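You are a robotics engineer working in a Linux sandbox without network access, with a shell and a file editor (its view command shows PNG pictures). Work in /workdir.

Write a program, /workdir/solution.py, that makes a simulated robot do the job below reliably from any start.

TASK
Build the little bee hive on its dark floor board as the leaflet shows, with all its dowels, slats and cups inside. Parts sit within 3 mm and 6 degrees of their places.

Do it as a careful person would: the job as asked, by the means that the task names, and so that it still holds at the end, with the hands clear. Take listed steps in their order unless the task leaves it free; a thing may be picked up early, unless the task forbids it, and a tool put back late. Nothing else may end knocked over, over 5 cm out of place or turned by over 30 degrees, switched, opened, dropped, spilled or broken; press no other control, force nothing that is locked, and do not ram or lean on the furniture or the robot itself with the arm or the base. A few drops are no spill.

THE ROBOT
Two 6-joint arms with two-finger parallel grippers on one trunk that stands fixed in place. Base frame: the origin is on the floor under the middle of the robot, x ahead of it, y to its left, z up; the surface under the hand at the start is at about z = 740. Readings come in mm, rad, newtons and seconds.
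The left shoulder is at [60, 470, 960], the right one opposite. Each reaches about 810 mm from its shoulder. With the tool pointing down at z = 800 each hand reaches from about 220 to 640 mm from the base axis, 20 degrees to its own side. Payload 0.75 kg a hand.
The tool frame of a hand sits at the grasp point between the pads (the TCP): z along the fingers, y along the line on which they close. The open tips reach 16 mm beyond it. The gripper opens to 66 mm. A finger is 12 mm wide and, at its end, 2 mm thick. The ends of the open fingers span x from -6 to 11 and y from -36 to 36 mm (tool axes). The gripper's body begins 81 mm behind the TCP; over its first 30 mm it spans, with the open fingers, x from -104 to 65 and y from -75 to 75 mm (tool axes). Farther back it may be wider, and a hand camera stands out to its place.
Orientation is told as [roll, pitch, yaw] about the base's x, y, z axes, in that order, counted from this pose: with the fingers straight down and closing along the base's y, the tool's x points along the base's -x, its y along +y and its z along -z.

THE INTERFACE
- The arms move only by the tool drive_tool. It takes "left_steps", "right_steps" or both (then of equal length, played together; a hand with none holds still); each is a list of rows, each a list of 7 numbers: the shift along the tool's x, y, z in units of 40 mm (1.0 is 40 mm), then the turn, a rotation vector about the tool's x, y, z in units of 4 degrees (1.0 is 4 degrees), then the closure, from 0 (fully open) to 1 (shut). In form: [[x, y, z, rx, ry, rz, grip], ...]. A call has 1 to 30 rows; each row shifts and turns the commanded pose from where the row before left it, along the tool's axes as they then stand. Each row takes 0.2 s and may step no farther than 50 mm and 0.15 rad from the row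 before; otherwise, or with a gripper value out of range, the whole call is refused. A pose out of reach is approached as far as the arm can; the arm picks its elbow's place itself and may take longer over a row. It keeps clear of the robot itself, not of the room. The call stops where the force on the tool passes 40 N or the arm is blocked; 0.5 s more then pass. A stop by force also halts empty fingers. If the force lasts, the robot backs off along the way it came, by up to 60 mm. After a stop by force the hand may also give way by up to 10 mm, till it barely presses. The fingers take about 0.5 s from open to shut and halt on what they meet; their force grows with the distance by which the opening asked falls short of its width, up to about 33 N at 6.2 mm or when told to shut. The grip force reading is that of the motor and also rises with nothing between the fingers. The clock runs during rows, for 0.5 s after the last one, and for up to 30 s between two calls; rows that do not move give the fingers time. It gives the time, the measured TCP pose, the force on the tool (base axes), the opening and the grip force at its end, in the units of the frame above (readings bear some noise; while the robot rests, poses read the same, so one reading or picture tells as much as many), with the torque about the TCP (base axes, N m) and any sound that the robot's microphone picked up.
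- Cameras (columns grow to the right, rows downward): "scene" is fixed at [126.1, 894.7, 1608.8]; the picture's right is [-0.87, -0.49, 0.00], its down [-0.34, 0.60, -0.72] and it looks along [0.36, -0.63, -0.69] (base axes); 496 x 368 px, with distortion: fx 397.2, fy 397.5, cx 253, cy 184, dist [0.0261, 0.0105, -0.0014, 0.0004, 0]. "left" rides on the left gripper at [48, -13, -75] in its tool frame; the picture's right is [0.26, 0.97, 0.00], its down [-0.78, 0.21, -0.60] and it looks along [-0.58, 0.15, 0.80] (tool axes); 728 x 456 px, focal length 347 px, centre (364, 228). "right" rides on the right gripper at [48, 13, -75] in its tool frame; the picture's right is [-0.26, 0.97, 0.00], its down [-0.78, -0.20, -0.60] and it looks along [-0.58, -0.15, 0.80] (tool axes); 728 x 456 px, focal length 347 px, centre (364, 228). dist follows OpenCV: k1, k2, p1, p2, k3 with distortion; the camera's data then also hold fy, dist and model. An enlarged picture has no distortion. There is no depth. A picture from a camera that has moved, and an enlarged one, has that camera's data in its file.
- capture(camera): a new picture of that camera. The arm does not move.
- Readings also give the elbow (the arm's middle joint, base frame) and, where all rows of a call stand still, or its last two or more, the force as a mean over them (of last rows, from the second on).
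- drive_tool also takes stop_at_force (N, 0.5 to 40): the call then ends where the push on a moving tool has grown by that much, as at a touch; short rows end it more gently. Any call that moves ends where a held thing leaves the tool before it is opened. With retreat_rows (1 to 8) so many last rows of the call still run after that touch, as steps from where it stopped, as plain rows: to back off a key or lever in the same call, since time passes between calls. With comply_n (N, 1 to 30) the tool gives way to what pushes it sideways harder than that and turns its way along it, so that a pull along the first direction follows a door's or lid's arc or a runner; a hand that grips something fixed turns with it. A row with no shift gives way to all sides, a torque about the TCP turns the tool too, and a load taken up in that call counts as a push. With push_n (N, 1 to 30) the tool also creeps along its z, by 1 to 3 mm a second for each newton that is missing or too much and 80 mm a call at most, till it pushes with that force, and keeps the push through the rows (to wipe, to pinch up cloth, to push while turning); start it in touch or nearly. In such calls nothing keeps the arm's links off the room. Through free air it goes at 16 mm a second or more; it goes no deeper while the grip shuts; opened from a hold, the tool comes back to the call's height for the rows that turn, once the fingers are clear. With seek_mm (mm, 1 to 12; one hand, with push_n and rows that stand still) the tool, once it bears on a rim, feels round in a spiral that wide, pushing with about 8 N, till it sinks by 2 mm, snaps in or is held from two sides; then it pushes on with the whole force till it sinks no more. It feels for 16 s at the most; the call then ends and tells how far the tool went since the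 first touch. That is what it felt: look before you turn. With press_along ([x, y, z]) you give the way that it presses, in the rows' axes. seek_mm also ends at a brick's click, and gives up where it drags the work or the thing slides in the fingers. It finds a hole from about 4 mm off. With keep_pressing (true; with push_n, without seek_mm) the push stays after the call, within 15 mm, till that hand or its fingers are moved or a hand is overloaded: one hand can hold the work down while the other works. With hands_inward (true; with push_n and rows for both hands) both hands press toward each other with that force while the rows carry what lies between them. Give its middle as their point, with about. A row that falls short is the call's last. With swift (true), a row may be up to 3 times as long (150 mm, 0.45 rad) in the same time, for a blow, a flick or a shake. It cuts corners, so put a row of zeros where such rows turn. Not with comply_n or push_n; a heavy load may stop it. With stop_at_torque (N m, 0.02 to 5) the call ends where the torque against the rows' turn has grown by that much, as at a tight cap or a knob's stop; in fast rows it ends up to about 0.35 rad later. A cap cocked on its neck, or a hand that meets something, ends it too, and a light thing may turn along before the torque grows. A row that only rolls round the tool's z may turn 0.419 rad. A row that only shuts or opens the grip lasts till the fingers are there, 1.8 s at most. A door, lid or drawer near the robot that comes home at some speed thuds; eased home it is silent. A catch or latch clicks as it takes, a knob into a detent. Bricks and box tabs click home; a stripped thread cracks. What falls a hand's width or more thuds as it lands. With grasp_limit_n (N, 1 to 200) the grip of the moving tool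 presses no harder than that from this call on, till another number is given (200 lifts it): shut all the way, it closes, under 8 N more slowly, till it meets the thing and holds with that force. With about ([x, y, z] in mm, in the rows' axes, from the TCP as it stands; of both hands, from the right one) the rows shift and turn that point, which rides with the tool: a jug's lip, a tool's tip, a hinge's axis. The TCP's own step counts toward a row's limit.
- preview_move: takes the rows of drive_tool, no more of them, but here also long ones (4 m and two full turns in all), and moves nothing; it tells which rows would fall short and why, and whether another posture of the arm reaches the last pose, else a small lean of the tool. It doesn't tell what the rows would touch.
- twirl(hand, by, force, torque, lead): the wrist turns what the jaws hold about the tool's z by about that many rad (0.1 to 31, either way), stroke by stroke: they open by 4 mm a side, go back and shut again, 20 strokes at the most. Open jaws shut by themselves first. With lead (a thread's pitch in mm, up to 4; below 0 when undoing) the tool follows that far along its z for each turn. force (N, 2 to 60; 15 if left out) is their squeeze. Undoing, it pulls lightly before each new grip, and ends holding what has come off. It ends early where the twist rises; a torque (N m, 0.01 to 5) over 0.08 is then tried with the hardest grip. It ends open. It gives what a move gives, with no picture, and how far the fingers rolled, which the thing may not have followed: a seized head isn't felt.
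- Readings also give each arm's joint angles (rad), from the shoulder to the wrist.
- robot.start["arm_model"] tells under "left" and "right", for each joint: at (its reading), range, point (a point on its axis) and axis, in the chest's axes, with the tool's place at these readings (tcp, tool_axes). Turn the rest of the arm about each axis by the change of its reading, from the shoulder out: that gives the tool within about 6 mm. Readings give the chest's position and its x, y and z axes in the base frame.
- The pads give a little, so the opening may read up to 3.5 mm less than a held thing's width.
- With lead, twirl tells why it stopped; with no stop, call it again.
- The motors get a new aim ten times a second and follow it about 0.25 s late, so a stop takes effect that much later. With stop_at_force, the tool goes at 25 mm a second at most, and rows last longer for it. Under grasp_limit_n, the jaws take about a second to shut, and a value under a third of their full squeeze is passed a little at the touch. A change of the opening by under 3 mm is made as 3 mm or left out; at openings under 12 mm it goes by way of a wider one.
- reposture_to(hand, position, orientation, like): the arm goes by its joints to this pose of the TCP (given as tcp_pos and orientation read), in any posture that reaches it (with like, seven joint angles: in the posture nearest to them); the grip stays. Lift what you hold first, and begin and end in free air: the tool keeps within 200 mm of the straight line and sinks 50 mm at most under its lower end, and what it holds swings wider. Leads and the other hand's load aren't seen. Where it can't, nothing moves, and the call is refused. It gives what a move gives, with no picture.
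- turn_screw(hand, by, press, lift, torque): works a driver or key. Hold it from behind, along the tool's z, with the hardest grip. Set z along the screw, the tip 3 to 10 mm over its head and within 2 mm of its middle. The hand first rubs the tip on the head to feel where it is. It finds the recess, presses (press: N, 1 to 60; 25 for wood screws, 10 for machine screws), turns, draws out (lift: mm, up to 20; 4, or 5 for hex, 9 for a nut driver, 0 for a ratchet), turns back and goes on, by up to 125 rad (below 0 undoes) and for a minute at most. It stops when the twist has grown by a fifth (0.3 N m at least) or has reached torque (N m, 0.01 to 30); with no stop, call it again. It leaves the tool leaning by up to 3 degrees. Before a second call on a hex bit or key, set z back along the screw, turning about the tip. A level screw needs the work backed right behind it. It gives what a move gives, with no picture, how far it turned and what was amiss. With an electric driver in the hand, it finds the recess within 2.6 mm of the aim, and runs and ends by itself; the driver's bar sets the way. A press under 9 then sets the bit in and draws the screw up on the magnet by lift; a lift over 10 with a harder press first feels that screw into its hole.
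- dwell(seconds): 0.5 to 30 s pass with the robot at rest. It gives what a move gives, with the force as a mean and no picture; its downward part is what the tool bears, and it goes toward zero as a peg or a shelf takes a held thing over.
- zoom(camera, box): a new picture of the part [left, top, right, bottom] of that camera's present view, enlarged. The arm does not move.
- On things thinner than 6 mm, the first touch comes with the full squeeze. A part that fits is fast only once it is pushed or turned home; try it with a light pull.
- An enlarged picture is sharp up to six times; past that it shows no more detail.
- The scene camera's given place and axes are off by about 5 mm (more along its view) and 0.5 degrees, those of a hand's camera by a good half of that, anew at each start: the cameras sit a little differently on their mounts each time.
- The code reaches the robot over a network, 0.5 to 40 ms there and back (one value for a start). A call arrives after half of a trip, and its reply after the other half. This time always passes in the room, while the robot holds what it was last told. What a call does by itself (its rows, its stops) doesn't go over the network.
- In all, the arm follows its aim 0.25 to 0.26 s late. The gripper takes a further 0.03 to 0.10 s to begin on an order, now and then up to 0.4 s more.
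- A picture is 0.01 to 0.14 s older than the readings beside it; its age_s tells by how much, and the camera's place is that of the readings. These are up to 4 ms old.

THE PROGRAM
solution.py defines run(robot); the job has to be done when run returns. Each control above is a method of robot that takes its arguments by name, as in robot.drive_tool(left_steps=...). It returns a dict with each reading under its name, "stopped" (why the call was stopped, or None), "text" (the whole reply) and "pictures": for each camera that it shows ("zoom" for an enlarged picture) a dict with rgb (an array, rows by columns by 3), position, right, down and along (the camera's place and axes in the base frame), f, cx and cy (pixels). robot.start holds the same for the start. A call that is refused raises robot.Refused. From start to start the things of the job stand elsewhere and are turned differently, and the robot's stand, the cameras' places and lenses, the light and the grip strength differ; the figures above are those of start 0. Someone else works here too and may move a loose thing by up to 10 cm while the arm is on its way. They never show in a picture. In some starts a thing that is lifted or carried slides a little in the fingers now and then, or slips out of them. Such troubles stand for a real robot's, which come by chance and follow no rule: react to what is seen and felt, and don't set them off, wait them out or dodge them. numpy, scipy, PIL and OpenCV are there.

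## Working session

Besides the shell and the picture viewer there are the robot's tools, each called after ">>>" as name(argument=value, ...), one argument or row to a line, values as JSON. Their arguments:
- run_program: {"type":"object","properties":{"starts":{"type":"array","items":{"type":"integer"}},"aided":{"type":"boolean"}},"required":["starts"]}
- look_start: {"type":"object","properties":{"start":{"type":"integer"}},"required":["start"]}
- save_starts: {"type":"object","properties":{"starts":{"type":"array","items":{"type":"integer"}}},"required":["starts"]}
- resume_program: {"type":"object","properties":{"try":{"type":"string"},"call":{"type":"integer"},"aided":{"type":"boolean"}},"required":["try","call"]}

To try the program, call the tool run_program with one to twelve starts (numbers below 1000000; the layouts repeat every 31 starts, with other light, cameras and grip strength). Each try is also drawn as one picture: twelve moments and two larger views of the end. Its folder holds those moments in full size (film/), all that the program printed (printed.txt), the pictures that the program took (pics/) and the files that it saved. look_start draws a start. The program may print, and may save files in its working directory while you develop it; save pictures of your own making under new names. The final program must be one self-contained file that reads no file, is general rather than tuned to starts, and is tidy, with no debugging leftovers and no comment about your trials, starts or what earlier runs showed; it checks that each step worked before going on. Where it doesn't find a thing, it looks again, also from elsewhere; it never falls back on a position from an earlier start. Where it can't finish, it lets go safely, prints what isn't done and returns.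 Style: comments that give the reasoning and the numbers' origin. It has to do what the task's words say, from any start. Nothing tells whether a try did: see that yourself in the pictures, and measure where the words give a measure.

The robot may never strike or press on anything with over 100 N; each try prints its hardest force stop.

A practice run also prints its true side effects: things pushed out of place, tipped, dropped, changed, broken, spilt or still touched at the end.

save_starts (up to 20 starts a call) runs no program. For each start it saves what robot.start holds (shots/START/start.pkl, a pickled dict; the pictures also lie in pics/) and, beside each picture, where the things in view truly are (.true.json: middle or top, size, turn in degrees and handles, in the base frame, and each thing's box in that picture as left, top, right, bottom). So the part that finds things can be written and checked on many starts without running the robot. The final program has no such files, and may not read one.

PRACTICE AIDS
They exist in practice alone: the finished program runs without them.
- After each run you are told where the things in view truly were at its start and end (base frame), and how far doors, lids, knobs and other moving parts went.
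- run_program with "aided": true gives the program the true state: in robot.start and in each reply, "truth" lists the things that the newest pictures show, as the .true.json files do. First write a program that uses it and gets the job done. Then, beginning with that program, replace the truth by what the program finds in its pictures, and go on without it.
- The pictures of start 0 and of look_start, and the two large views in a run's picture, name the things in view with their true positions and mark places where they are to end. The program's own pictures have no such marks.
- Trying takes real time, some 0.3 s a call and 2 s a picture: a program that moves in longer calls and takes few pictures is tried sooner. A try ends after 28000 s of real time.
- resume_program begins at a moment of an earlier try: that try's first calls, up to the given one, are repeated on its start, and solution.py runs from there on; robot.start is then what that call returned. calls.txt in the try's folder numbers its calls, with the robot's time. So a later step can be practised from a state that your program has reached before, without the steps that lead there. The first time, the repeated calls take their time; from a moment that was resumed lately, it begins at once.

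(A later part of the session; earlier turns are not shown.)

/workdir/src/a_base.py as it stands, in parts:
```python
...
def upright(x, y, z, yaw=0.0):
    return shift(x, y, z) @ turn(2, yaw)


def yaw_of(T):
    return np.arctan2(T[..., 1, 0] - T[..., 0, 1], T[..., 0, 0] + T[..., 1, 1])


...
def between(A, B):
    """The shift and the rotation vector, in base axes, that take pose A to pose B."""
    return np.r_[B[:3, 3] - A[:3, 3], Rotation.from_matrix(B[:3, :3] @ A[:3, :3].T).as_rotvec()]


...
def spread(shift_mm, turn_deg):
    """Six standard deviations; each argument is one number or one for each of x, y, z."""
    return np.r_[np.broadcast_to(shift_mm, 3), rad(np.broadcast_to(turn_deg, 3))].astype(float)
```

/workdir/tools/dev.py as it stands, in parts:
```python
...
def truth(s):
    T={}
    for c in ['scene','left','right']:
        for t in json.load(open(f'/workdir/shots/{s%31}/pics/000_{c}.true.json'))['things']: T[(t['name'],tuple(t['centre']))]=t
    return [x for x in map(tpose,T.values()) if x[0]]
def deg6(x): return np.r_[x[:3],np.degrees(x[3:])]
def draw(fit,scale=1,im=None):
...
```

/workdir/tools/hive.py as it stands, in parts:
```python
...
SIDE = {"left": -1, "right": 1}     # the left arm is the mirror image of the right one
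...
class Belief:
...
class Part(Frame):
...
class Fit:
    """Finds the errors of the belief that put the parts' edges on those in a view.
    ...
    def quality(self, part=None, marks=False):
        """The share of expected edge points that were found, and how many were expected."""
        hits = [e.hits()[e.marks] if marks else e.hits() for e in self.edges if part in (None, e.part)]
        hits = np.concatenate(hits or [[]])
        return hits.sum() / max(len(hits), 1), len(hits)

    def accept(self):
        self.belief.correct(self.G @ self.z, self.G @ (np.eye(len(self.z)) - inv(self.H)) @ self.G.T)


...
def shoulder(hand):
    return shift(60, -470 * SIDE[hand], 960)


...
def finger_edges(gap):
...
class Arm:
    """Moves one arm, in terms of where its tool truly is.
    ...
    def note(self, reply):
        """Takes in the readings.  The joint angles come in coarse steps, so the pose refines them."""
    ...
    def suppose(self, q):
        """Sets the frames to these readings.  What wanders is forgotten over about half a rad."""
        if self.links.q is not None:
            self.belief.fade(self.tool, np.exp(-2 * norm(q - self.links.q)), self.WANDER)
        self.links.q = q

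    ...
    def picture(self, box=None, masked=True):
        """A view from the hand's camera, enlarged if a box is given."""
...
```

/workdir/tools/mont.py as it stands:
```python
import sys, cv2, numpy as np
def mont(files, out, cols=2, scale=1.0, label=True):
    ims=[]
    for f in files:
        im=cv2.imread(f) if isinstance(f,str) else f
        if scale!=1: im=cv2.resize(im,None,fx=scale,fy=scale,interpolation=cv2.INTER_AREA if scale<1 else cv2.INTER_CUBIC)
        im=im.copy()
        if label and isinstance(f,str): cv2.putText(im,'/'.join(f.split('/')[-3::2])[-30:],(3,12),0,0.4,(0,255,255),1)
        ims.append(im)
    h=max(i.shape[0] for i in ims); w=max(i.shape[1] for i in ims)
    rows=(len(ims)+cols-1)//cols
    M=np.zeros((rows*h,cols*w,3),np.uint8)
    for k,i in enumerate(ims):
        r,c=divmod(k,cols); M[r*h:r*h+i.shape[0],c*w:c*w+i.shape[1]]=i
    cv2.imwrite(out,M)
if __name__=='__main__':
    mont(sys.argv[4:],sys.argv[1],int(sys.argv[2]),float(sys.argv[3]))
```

View /workdir/view/a.png

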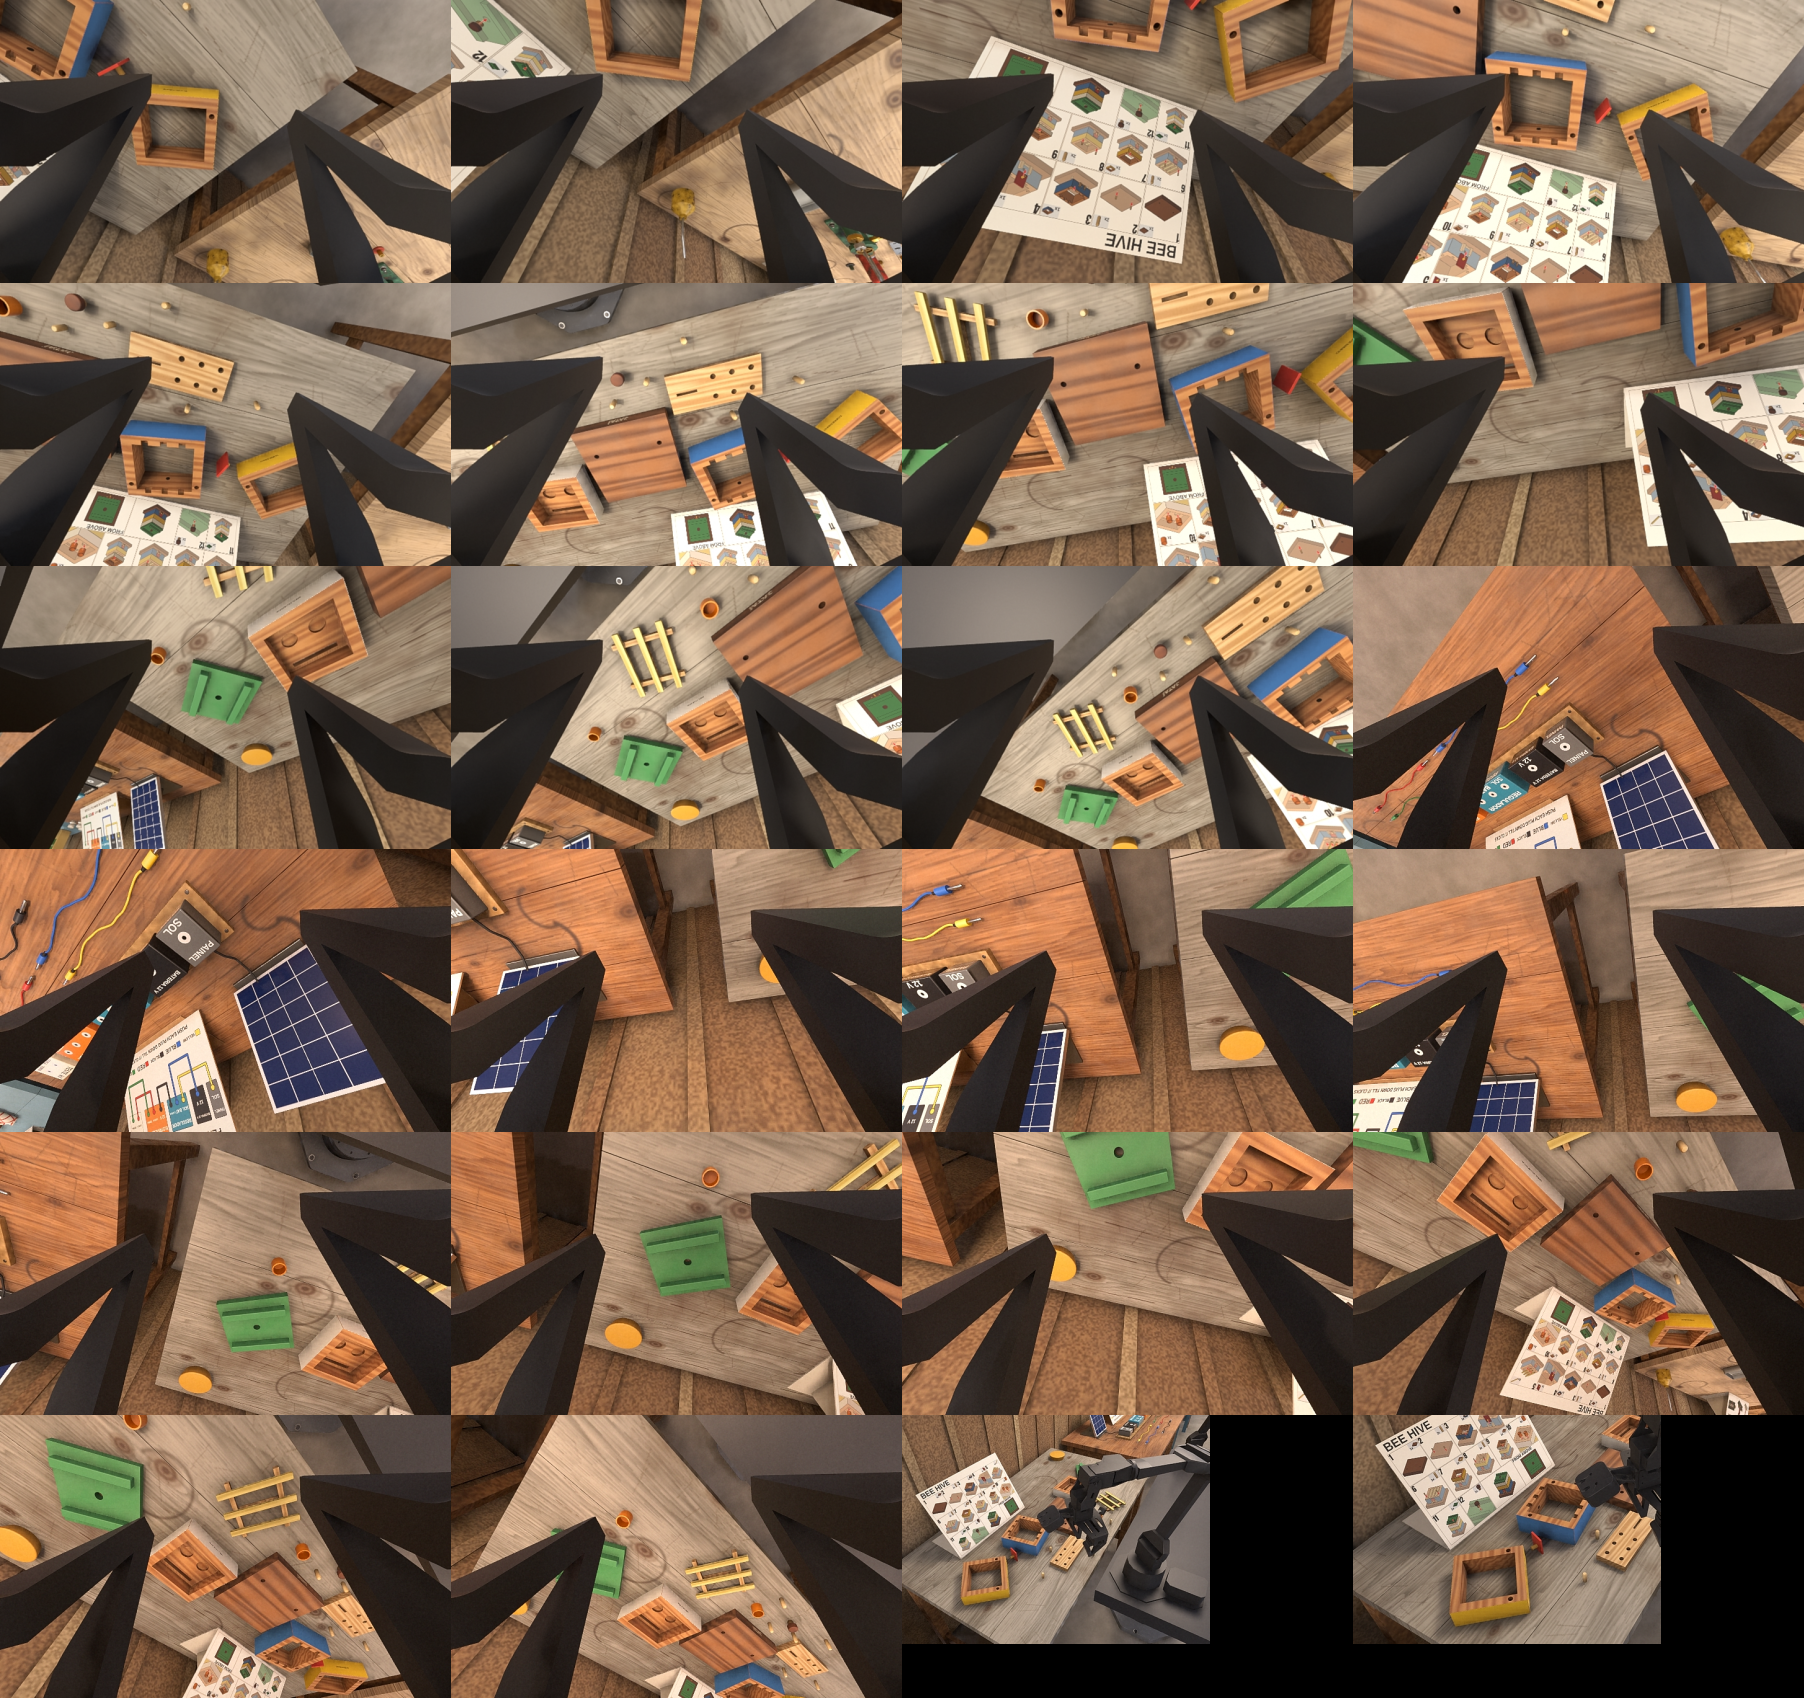

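```bash
cd /workdir && cat > tools/replay.py <<'E'
from dev import *
def load(s,run='012'):
    st,log=pickle.load(open(f'/workdir/runs/{run}_start{s}/survey.pkl','rb'))
    class R: start=st; Refused=RuntimeError
    R=R(); B=Belief(); arms={h:Arm(R,B,h) for h in SIDE}
    return B,arms,feed(B,arms,R,log,8)
def feed(B,arms,R,log,mounts=0):
    views=[]; n=0
    for name,k,r in log:
        if name=='drive_tool':
            a=arms[[x for x in k if x.endswith('_steps')][0][:-6]]; a.note(r)
        elif k['camera']!='scene':
            a=arms[k['camera']]; R.capture=R.zoom=lambda **kw:r; n+=1
            if n<=mounts:
                a.tips.shape=finger_edges(a.gap); f=Fit(a.picture(masked=False),[a.tips])
                if f.quality()[0]>.6: f.accept()
                else: print('mount fit poor',f.quality())
            else:
                v=a.picture(k.get('box')); v.arm=a; views.append(v)
    return views
FLOOR={0:(500,120),1:(500,120),4:(550,-30),6:(500,220),10:(600,120),15:(550,-30)}
def seeded(s):
    B,arms,views=load(s); parts=[]
    tr=truth(s)+[('floor',upright(*FLOOR[s],740)),('tray',upright(FLOOR[s][0]-135,FLOOR[s][1]+205,740))]+([('bung',upright(414,529,740) if s==0 else upright(289,416,740))] if s<2 else [])
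    for k,T in tr: parts.append(Part(B,k,None,T,spread([8,8,0],[0,0,.5]) if k in('floor','tray') else spread([.5,.5,0],[0,0,.5])))
    big=[p for p in parts if p.kind in('nest','brood','honey','lid')]
    for rnd in range(2):
        for v in views:
            v.arm.suppose(v.q); f=Fit(v,big if rnd==0 else big+[p for p in parts if p.kind in('floor','tray')],parts,8000); q=f.quality()
            if q[0]>.65 and q[1]>80: f.accept()
            v.qual=q
    return B,arms,views,parts
E
cat > /tmp/t.py <<'E'
import sys; sys.path.insert(0,'/workdir/tools')
from replay import *
for s in (0,1,4,6,10,15):
    t=time.time(); B,arms,views,parts=seeded(s)
    print(s,round(time.time()-t,1),' '.join(f'{v.qual[0]:.2f}' for v in views))
    for a in arms.values(): print('  ',np.degrees(a.links.local),deg6(between(shoulder(a.hand),a.base.T)),a.camera.local[:3,3])
    print('  ',[(p.kind,p.T[:2,3].round(1),np.degrees(yaw_of(p.T)).round(1)) for p in parts if p.kind in('floor','tray')])
    if s==0:
        R=arms['left'].robot; cl=feed(B,arms,R,pickle.load(open('/workdir/runs/012_start0/close.pkl','rb'))); ims=[]
        for v in cl[1::2]:
            v.arm.suppose(v.q); sm=[p for p in parts if p.kind in('dowel','bung','plate','cup','slat')]
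            f=Fit(v,sm,parts); ims.append(draw(f))
        mont(ims,'/workdir/view/a.png',3,.85)
E
python3 /tmp/t.py
```

```text
0 1.9 0.89 0.83 0.89 0.85 0.80 0.77 0.81 0.89 0.80 0.79 0.80 0.00 0.00 0.86 0.91 0.86 0.89 0.86 0.89 0.89 0.88 0.87
   [ 0.71 -0.06  0.42 -2.08 -1.92 -1.67] [-3.75 -1.5  -1.36  0.09 -0.21 -0.  ] [ 49.87 -12.86 -79.42]
   [ 0.83  0.04 -0.07 -2.74 -1.37 -0.57] [-4.55  2.6   0.07 -0.34 -0.1   0.  ] [ 48.76  11.48 -76.37]
   [('floor', array([500.4, 119.9]), np.float64(-0.0)), ('tray', array([365.4, 324.7]), np.float64(-0.0))]
1 1.9 0.95 0.00 0.92 0.95 0.92 0.93 0.93 0.92 0.92 0.91 0.91 0.52 0.00 0.85 0.82 0.88 0.87 0.88 0.89 0.90 0.88 0.87
   [-1.04 -0.39 -0.22  3.35  1.7   4.45] [ 5.85  3.   -2.22 -0.31  0.37 -0.  ] [ 44.88 -12.58 -67.38]
   [-0.16  0.09 -1.06 -0.38 -1.7   0.23] [-9.85  1.52 -1.26 -0.24  0.18 -0.  ] [ 47.47  12.16 -74.25]
   [('floor', array([500.3, 120. ]), np.float64(-0.1)), ('tray', array([365.4, 325.2]), np.float64(-0.0))]
4 1.8 0.90 0.00 0.90 0.84 0.88 0.82 0.82 0.88 0.86 0.86 0.86 0.86 0.86 0.89 0.92 0.87 0.91 0.89 0.86 0.87 0.87 0.84
   [-0.52 -0.36 -0.44  1.71 -1.67 -1.12] [-6.86  2.46 -1.74 -0.31  0.54 -0.  ] [ 49.5  -12.62 -74.39]
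   [-0.69  0.24  0.16  2.56  1.01  0.08] [ 3.91 -2.73  1.32  0.14 -0.16 -0.  ] [ 47.09  14.43 -73.1 ]
   [('floor', array([550. , -29.6]), np.float64(0.0)), ('tray', array([415.2, 175.4]), np.float64(-0.0))]
6 1.7 0.94 0.96 0.96 0.94 0.91 0.88 0.91 0.92 0.89 0.89 0.88 0.00 0.00 0.95 0.93 0.99 0.88 0.90 0.92 0.93 0.92 0.91
   [-0.01  0.45 -0.28  0.06  0.13  2.31] [-0.06  0.77 -1.29 -0.15 -0.33  0.  ] [ 46.49 -11.13 -74.15]
   [ 1.31  0.25 -0.31 -4.28  0.53 -0.98] [ 1.38  3.85 -0.34 -0.4  -0.15 -0.  ] [ 39.75  11.62 -69.73]
   [('floor', array([500.2, 220.2]), np.float64(0.0)), ('tray', array([365. , 425.4]), np.float64(0.0))]
10 1.8 0.95 0.96 0.94 0.91 0.94 0.94 0.93 0.97 0.90 0.92 0.91 0.85 0.00 0.86 0.89 0.83 0.86 0.87 0.88 0.84 0.81 0.82
   [ 0.13  0.45 -0.24 -0.63 -0.5  -1.79] [-2.87 -0.83 -0.7  -0.09 -0.28  0.  ] [ 46.77 -13.68 -77.03]
   [ 0.27  0.48 -0.27 -0.83  0.22 -3.02] [ 0.4   0.11  0.1  -0.06 -0.35  0.  ] [ 51.06  12.5  -76.66]
   [('floor', array([600.2, 119.8]), np.float64(0.0)), ('tray', array([465. , 325.1]), np.float64(-0.0))]
15 1.9 0.85 0.00 0.90 0.90 0.85 0.81 0.83 0.88 0.83 0.83 0.81 0.88 0.99 0.94 0.89 0.85 0.86 0.90 0.89 0.88 0.86 0.84
   [-0.21 -0.02 -0.1   0.72  0.49  1.47] [ 1.65  1.    0.49 -0.13  0.18 -0.  ] [ 51.43  -9.19 -72.53]
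   [-0.13 -0.05  0.26  0.56 -1.66 -1.67] [-4.41 -0.78  1.35 -0.16 -0.03 -0.  ] [ 48.03  15.39 -75.67]
   [('floor', array([549.9, -29.8]), np.float64(0.0)), ('tray', array([415. , 175.2]), np.float64(0.1))]
```

View /workdir/view/a.png

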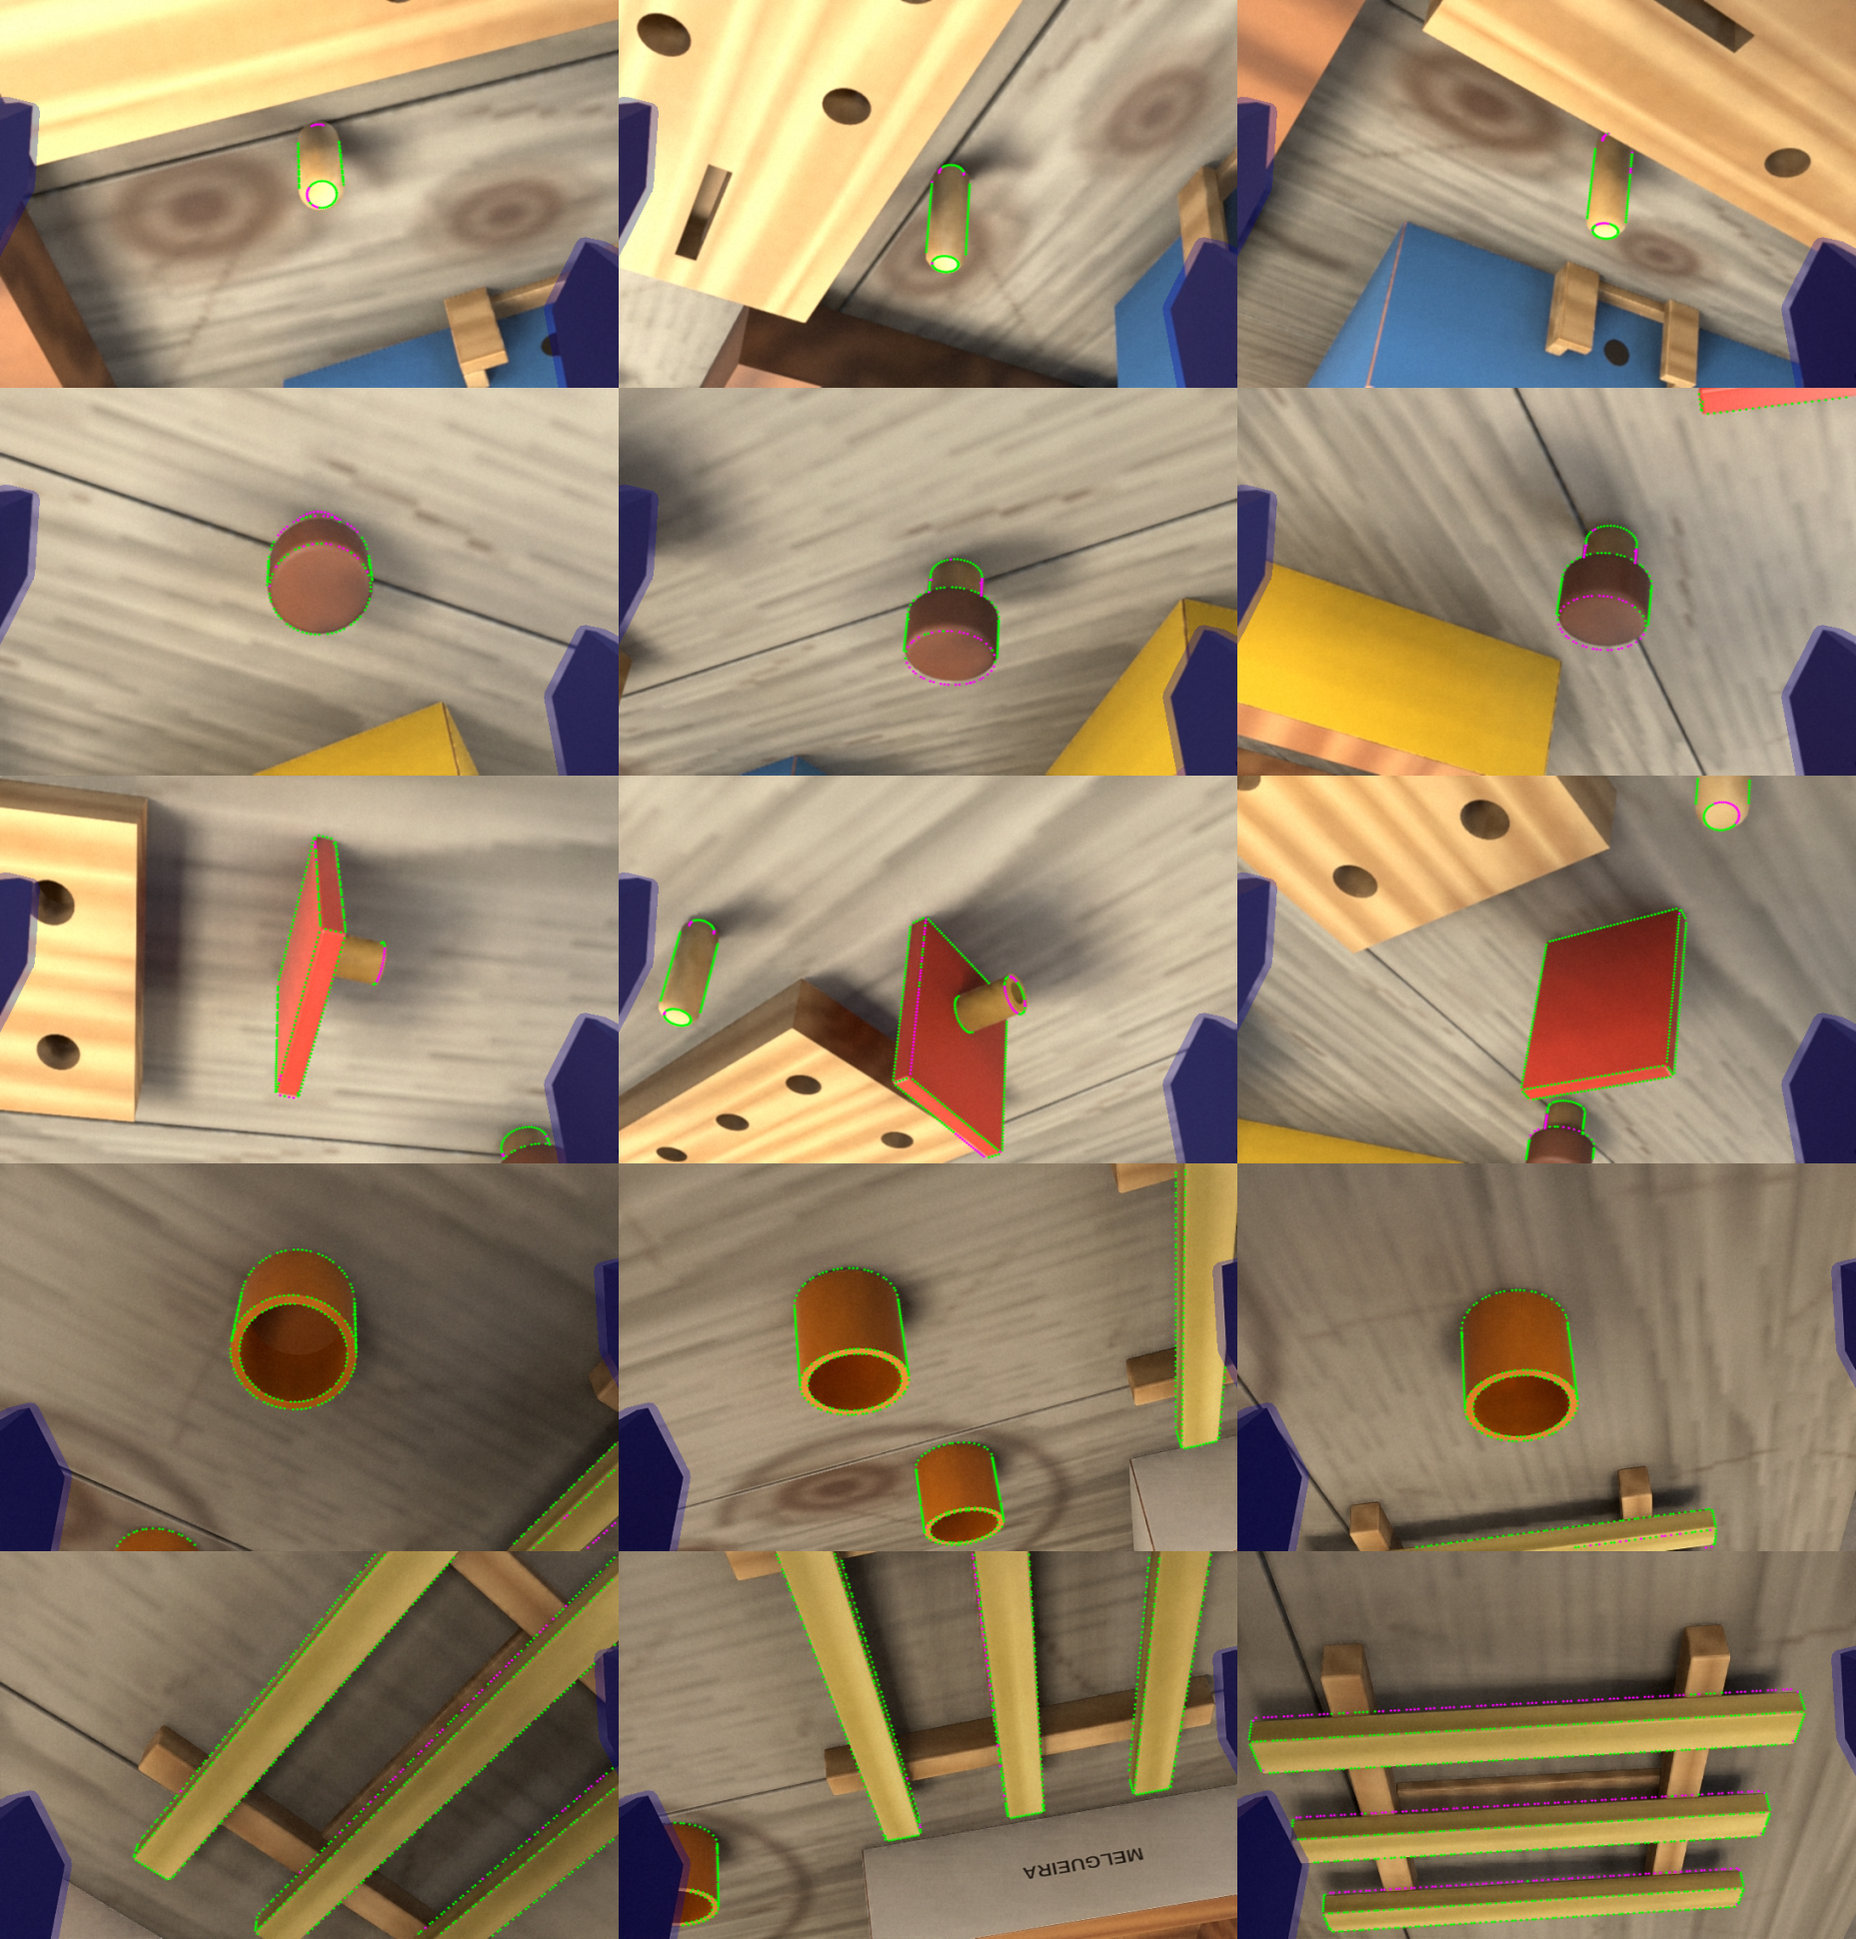

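```bash
cd /workdir; ls; ls src tools runs; wc -l src/* tools/*.py
```

```text
old
pics
runs
shots
solution.py
src
start0
tools
view
runs:
002_start1
003_start0
004_start0
004_start1
004_start2
004_start3
005_start0
006_start0
007_start0
007_start1
007_start3
007_start5
008_start0
008_start1
008_start2
009_start0
009_start1
010_start0
011_start0
012_start0
012_start1
012_start10
012_start15
012_start4
012_start6

src:
a_base.py
b_belief.py
c_shapes.py
d_vision.py
f_arm.py

tools:
__pycache__
armfit.py
build.py
cam.py
dbg.py
dev.py
hive.py
kin.py
meas.py
mont.py
plot.py
pshapes.py
replay.py
shapefit.py
tourfit.py
  105 src/a_base.py
  101 src/b_belief.py
  166 src/c_shapes.py
  212 src/d_vision.py
  229 src/f_arm.py
   15 tools/armfit.py
    3 tools/build.py
   18 tools/cam.py
   10 tools/dbg.py
   41 tools/dev.py
  813 tools/hive.py
   30 tools/kin.py
   21 tools/meas.py
   17 tools/mont.py
   15 tools/plot.py
   40 tools/pshapes.py
   32 tools/replay.py
   20 tools/shapefit.py
   62 tools/tourfit.py
 1950 total
```

```bash
cd /workdir; cat src/a_base.py src/b_belief.py
```

```text
"""Builds the little bee hive in the order of its leaflet.

The arms are soft and their readings are some degrees off, so everything is done by sight.  Every
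picture is matched with the edges of the known parts; that corrects one joint estimate of the
arms' errors, the cameras' mounts and the parts' places.  A planner picks the hand and the grasp
for each part, and hands it on by way of the table where one grasp can't do both ends.

Units are mm, rad and N.  A pose is a 4 x 4 matrix, in the base frame unless said otherwise.
"""
import itertools

import cv2
import numpy as np
from scipy.spatial import ConvexHull
from scipy.spatial.transform import Rotation

cv2.setNumThreads(1)
inv, norm, rad = np.linalg.inv, np.linalg.norm, np.radians

TABLE = 740.0                       # height of the table, from the task
UP = np.array([0.0, 0.0, 1.0])
SIDE = {"left": -1, "right": 1}     # the left arm is the mirror image of the right one


class Trouble(Exception):
    """A step didn't work; the text says how."""


# ---------------------------------------------------------------------------------------------
# Poses.  A twist is six numbers: a shift and a rotation vector.
# ---------------------------------------------------------------------------------------------

def rot(axis, angle):
    """Rotation about the x, y or z axis (0, 1, 2); the angle may be an array."""
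    angle = np.asarray(angle, float)
    i, j = (axis + 1) % 3, (axis + 2) % 3
    R = np.zeros(angle.shape + (3, 3))
    R[..., axis, axis] = 1
    R[..., i, i] = R[..., j, j] = np.cos(angle)
    R[..., j, i] = np.sin(angle)
    R[..., i, j] = -R[..., j, i]
    return R


def pose(R=np.eye(3), p=(0, 0, 0)):
    R, p = np.asarray(R, float), np.asarray(p, float)
    T = np.zeros(np.broadcast_shapes(R.shape[:-2], p.shape[:-1]) + (4, 4))
    T[..., :3, :3], T[..., :3, 3], T[..., 3, 3] = R, p, 1
    return T


def shift(x=0.0, y=0.0, z=0.0):
    return pose(p=np.stack(np.broadcast_arrays(x, y, z), -1))


def turn(axis, angle):
    return pose(rot(axis, angle))


def upright(x, y, z, yaw=0.0):
    return shift(x, y, z) @ turn(2, yaw)


def yaw_of(T):
    return np.arctan2(T[..., 1, 0] - T[..., 0, 1], T[..., 0, 0] + T[..., 1, 1])


def lean_of(T):
    return np.arccos(np.clip(T[..., 2, 2], -1, 1))


def apply(T, points):
    return np.asarray(points, float) @ np.swapaxes(T[..., :3, :3], -1, -2) + (
        T[:3, 3] if T.ndim == 2 else T[..., None, :3, 3])


def twist(x):
    x = np.asarray(x, float)
    return pose(cv2.Rodrigues(x[3:].copy())[0], x[:3])


def between(A, B):
    """The shift and the rotation vector, in base axes, that take pose A to pose B."""
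    return np.r_[B[:3, 3] - A[:3, 3], Rotation.from_matrix(B[:3, :3] @ A[:3, :3].T).as_rotvec()]


def untwist(T):
    return between(np.eye(4), T)


def moved(T, x):
    """T shifted, and turned about its own origin, by the twist x in base axes."""
    return pose(twist(x)[:3, :3] @ T[:3, :3], T[:3, 3] + x[:3])


def adjoint(T):
    """Takes a small twist in the frame T to the same motion in the frame that T is given in."""
    R = T[:3, :3]
    return np.block([[R, np.cross(T[:3, 3], R, axis=0)], [np.zeros((3, 3)), R]])


def spread(shift_mm, turn_deg):
    """Six standard deviations; each argument is one number or one for each of x, y, z."""
    return np.r_[np.broadcast_to(shift_mm, 3), rad(np.broadcast_to(turn_deg, 3))].astype(float)


# ---------------------------------------------------------------------------------------------
# What is known: a tree of frames whose errors share one covariance (a Kalman filter)
# ---------------------------------------------------------------------------------------------

class Belief:
    def __init__(self):
        self.frames, self.P = [], np.zeros((0, 0))

    def add(self, frame, sigma):
        n = len(self.P)
        self.frames.append(frame)
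        self.P = np.pad(self.P, (0, 6))
        self.P[n:, n:] = np.diag(sigma ** 2)
        return slice(n, n + 6)

    def save(self):
        return self.P.copy(), [(frame, frame.parent, frame.local) for frame in self.frames]

    def restore(self, saved):
        self.P, self.frames = saved[0].copy(), [entry[0] for entry in saved[1]]
        for frame, frame.parent, frame.local in saved[1]:
            pass

    def correct(self, step, gained):
        for frame in self.frames:
            frame.local = frame.stepped(step)
        self.P = self.P - gained
        self.P = (self.P + self.P.T) / 2

    def jacobian(self, frame, reference, about):
        """How the errors move the frame against the reference, as a twist in the frame about."""
        J = frame.jacobian() - (reference.jacobian() if reference else 0)
        return adjoint(inv(about)) @ J

    def doubt(self, frame, reference, about):
        J = self.jacobian(frame, reference, about)
        return np.sqrt(np.maximum(((J @ self.P) * J).sum(1), 0))

    def tie(self, frame, reference, about, miss, sigma):
        """Takes in that the frame lies off its estimate by the twist miss, within sigma."""
        known = np.isfinite(sigma)
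        J = self.jacobian(frame, reference, about)[known]
        gain = self.P @ J.T @ inv(J @ self.P @ J.T + np.diag(sigma[known] ** 2))
        self.correct(gain @ miss[known], gain @ J @ self.P)

    def loosen(self, frame, sigma, about=None):
        """Allows that the frame has moved by so much (in the frame about, else its own)."""
        L = np.diag(sigma) if about is None else adjoint(inv(frame.T) @ about) * sigma
        self.P[frame.index, frame.index] += L @ L.T

    def fade(self, frame, keep, sigma):
        """Keeps only a share of what is known of a frame that is sigma off its parent."""
        frame.local = twist(keep * untwist(frame.local))
        self.P[frame.index] *= keep
        self.P[:, frame.index] *= keep
        self.loosen(frame, sigma * np.sqrt(1 - keep ** 2))

    def attach(self, frame, parent):
        """From now on the frame rides with this parent (None: the room)."""
        T = frame.T
        J = self.jacobian(frame, parent, T)
        self.P[frame.index] = J @ self.P
        self.P[:, frame.index] = self.P @ J.T
        frame.parent, frame.local = parent, inv(parent.T) @ T if parent else T

    def put(self, frame, parent, local, sigma):
        """Forgets where the frame was and takes it to be at local on the parent."""
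        self.fade(frame, 0, sigma)
        frame.parent, frame.local = parent, local


class Frame:
    """A pose on its parent; its error is a twist in its own axes."""

    def __init__(self, belief, parent, local, sigma):
        self.belief, self.parent, self.local = belief, parent, local
        self.index = belief.add(self, sigma)

    @property
    def T(self):
        return self.pose()

    def stepped(self, step):
        return self.local if step is None else self.local @ twist(step[self.index])

    def on_parent(self, step):
        return self.stepped(step)

    def pose(self, step=None):
        """The pose, if the errors of all frames were as in step."""
        return self.parent.pose(step) @ self.on_parent(step) if self.parent else self.on_parent(step)

    def own_jacobian(self):
        return adjoint(self.T)

    def jacobian(self):
        J = self.parent.jacobian() if self.parent else np.zeros((6, len(self.belief.P)))
        J[:, self.index] = self.own_jacobian()
        return J
```

```bash
cd /workdir; cat src/c_shapes.py
```

```text
# ---------------------------------------------------------------------------------------------
# The parts.  Each part's frame is as it sits in the finished hive: the origin is under its
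# middle, x points to the back, z up.  Sizes were measured in enlarged pictures.
# ---------------------------------------------------------------------------------------------

class Shape:
    """A part's sharp edges (as points 1 mm apart) and its bulk (blocks and upright cylinders)."""

    def __init__(self):
        self.points, self.tangents = np.zeros((0, 3)), np.zeros((0, 3))
        self.marks = np.zeros(0, bool)      # edges that tell the part's front from its other sides
        self.small = np.zeros(0, bool)      # holes, notches and the like
        self.blocks, self.barrels = np.zeros((0, 2, 3)), []
        self.cloud = np.zeros((0, 3))       # points along the bulk's edges, to keep clear of

    def add(self, points, tangents, mark):
        self.points = np.vstack([self.points, points])
        self.tangents = np.vstack([self.tangents, np.broadcast_to(tangents, points.shape)])
        self.marks = np.r_[self.marks, np.full(len(points), mark)]
        self.small = np.r_[self.small, np.full(len(points), len(points) < 50)]
        return self

    def line(self, a, b, mark=False):
        a, b = np.array(a, float), np.array(b, float)
        length = norm(b - a)
        along = np.arange(1.0, length - 0.9)            # corners are rounded: leave them out
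        return self.add(a + along[:, None] * (b - a) / length, (b - a) / length, mark)

    def outline(self, corners, mark=False):
        for a, b in zip(corners, corners[1:] + corners[:1]):
            self.line(a, b, mark)
        return self

    def rect(self, x0, x1, y0, y1, z, mark=False):
        return self.outline([(x0, y0, z), (x1, y0, z), (x1, y1, z), (x0, y1, z)], mark)

    def circle(self, centre, r, mark=False, axis=2):
        a = np.arange(0, 2 * np.pi, min(1 / r, 0.13))
        ring = np.roll(np.c_[np.cos(a), np.sin(a), 0 * a], axis - 2, axis=1)
        return self.add(centre + r * ring, np.cross(np.eye(3)[axis], ring), mark)

    def wires(self, x0, x1, y0, y1, z0, z1, mark=False):
        for x, y in itertools.product((x0, x1), (y0, y1)):
            self.line((x, y, z0), (x, y, z1), mark)
        return self.rect(x0, x1, y0, y1, z0, mark).rect(x0, x1, y0, y1, z1, mark)

    def bulk(self, x0, x1, y0, y1, z0, z1):
        self.blocks = np.concatenate([self.blocks, [np.sort([(x0, y0, z0), (x1, y1, z1)], 0)]])
        corners = list(itertools.product((x0, x1), (y0, y1), (z0, z1)))
        self.cloud = np.vstack([self.cloud, corners, Shape().wires(x0, x1, y0, y1, z0, z1).points[::5]])
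        return self

    def block(self, *sides, mark=False):
        return self.bulk(*sides).wires(*sides, mark=mark)

    def barrel(self, r, z0, z1):
        self.barrels.append((r, z0, z1))
        for z in np.linspace(z0, z1, 4):
            self.cloud = np.vstack([self.cloud, Shape().circle((0, 0, z), r).points[::4]])
        return self

    def edges(self, eye):
        """Points and tangents of all edges, with the outlines of round things as seen from eye."""
        points, tangents = [self.points], [self.tangents]
        for r, z0, z1 in self.barrels:
            z = np.arange(z0 + 0.5, z1, 0.7)
            half = np.arccos(min(r / max(norm(eye[:2]), 1e-6), 1))
            for a in np.arctan2(eye[1], eye[0]) + np.array([-half, half]):
                points.append(np.c_[r * np.cos(a) + 0 * z, r * np.sin(a) + 0 * z, z])
                tangents.append(np.tile(UP, (len(z), 1)))
        extra = (0, sum(map(len, points[1:])))
        return (np.vstack(points), np.vstack(tangents), np.pad(self.marks, extra),
                np.pad(self.small, extra, constant_values=True))

    def hides(self, points, eye, slack=0.35):
        """Which points have this shape between them and the eye (all in the shape's frame)."""
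        ray = eye - points
        ray[np.abs(ray) < 1e-9] = 1e-9
        hidden = np.zeros(len(points), bool)
        if len(self.blocks):
            sides = self.blocks + np.array([slack, -slack])[:, None]
            t = (sides[:, :, None] - points) / ray
            enter, leave = t.min(1).max(-1), t.max(1).min(-1)
            hidden |= (np.maximum(enter, 0) < np.minimum(leave, 1)).any(0)
        for r, z0, z1 in self.barrels:
            t = np.clip((np.array([[z0 + slack], [z1 - slack]]) - points[:, 2]) / ray[:, 2], 0, 1)
            nearest = -(points[:, :2] * ray[:, :2]).sum(1) / (ray[:, :2] ** 2).sum(1)
            nearest = np.clip(nearest, t.min(0), t.max(0))
            hidden |= (t[0] != t[1]) & (norm(points[:, :2] + nearest[:, None] * ray[:, :2], axis=1) < r - slack)
        return hidden

    def distance(self, points):
        """How far points lie outside the bulk (below 0: inside)."""
        d = np.full(points.shape[:-1], np.inf)
        for low, high in self.blocks:
            e = np.maximum(low - points, points - high)
            d = np.minimum(d, norm(np.maximum(e, 0), axis=-1) + np.minimum(e.max(-1), 0))
        for r, z0, z1 in self.barrels:
            a, b = norm(points[..., :2], axis=-1) - r, np.maximum(z0 - points[..., 2], points[..., 2] - z1)
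            d = np.minimum(d, np.hypot(np.maximum(a, 0), np.maximum(b, 0)) + np.minimum(np.maximum(a, b), 0))
        return d


FLOOR_H, NEST_H, BROOD_H, HONEY_H = 30.0, 60.0, 50.0, 45.0
HOLES, HOLE_R = [(-45, 70), (-45, -70)], 5.4        # for the dowels, alike on all three levels
NOTCHES = (36, 0, -36)                              # for the slats, in the nest box
CUP_SEATS, HONEY_FLOOR = [(-12, 27), (-12, -27)], 12.0
LID_PLUG, LID_TOP = 6.0, 22.0


def box_shape(height, notches=()):
    """A frame, 160 mm square, of 20 mm walls."""
    s = Shape().wires(-80, 80, -80, 80, 0, height)
    for k in (-1, 1):
        s.bulk(60 * k, 80 * k, -80, 80, 0, height).bulk(-80, 80, 60 * k, 80 * k, 0, height)
    wall = [(60, 60)]
    for y in notches:
        wall += [(60, y + 6.5), (70.7, y + 6.5), (70.7, y - 6.5), (60, y - 6.5)]
    wall.append((60, -60))
    return s.outline([(k * x, k * y, height) for k in (1, -1) for x, y in wall])


def make_shapes():
    floor = Shape().block(-110, 95, -100, 100, 0, FLOOR_H)
    nest = box_shape(NEST_H, NOTCHES).rect(-60, 60, -60, 60, 0).circle((-80, 0, 21.6), 4.5, True, axis=0)
    brood = box_shape(BROOD_H).rect(-60, 60, -60, 60, 0)
    for shape, top in ((floor, FLOOR_H), (nest, NEST_H), (brood, BROOD_H)):
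        for x, y in HOLES:
            shape.circle((x, y, top), HOLE_R, mark=True)
    honey = box_shape(HONEY_H).bulk(-60, 60, -60, 60, 0, HONEY_FLOOR).rect(42.5, 52, -45, 45, HONEY_FLOOR, True)
    for x, y in CUP_SEATS:
        honey.circle((x, y, HONEY_FLOOR), 15, mark=True)
    lid = Shape().block(-80, 80, -80, 80, LID_PLUG, LID_TOP).bulk(-60, 60, -60, 60, 0, LID_PLUG)
    lid.circle((0, 0, LID_TOP), 7.5)
    tray = Shape().block(-40, 40, -90, 90, 0, 18).rect(-2.7, 2.7, -74.5, -34.5, 18, mark=True)
    rest = Shape()
    for k in (-1, 1):
        nest.block(-90, -86, k * 13.7, k * 26.3, 0, 30, mark=True).bulk(-86, -80, k * 20.5, k * 26.3, 0, 30)
        lid.block(k * 41.5, k * 58.5, -69.5, 69.5, LID_TOP, 39, mark=True)
        rest.block(k * 40, k * 50, -65, 65, 0, 12)
        for y in (-0.5, 35, 70.5):
            tray.circle((k * 20, y, 18), HOLE_R, mark=True)
    plate = Shape().block(-2.5, 2.5, -20, 20, 0, 50).bulk(-17.5, -2.5, -4, 4, 14, 22)
    plate.circle((-17.5, 0, 18), 5, mark=True, axis=0).circle((-2.5, 0, 18), 5, mark=True, axis=0)
    dowel = Shape().barrel(5, 3, 27).circle((0, 0, 30), 3.3).circle((0, 0, 0), 3.3)
    cup = Shape().barrel(14, 0, 26).circle((0, 0, 0), 14).circle((0, 0, 26), 14).circle((0, 0, 26), 12)
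    bung = Shape().barrel(7, 0, 14).barrel(12, 14, 27).circle((0, 0, 0), 7)
    bung.circle((0, 0, 14), 12).circle((0, 0, 27.5), 11.5)
    slat = Shape().block(-70, 70, -6, 6, 0, 8)
    leaflet = Shape().outline([(0, -210, 0), (0, 210, 0), (100, 210, 280), (100, -210, 280)])
    for z in range(0, 280, 40):
        leaflet.bulk(z / 2.8, 200 - z / 2.8, -210, 210, z, z + 40)
    return dict(floor=floor, nest=nest, brood=brood, honey=honey, lid=lid, plate=plate, dowel=dowel, cup=cup,
                bung=bung, slat=slat, tray=tray, rest=rest, leaflet=leaflet)


SHAPES = make_shapes()


class Part(Frame):
    def __init__(self, belief, kind, parent, local, sigma):
        super().__init__(belief, parent, local, sigma)
        self.kind, self.shape = kind, SHAPES.get(kind)
        self.built = False              # has been put into the hive
```

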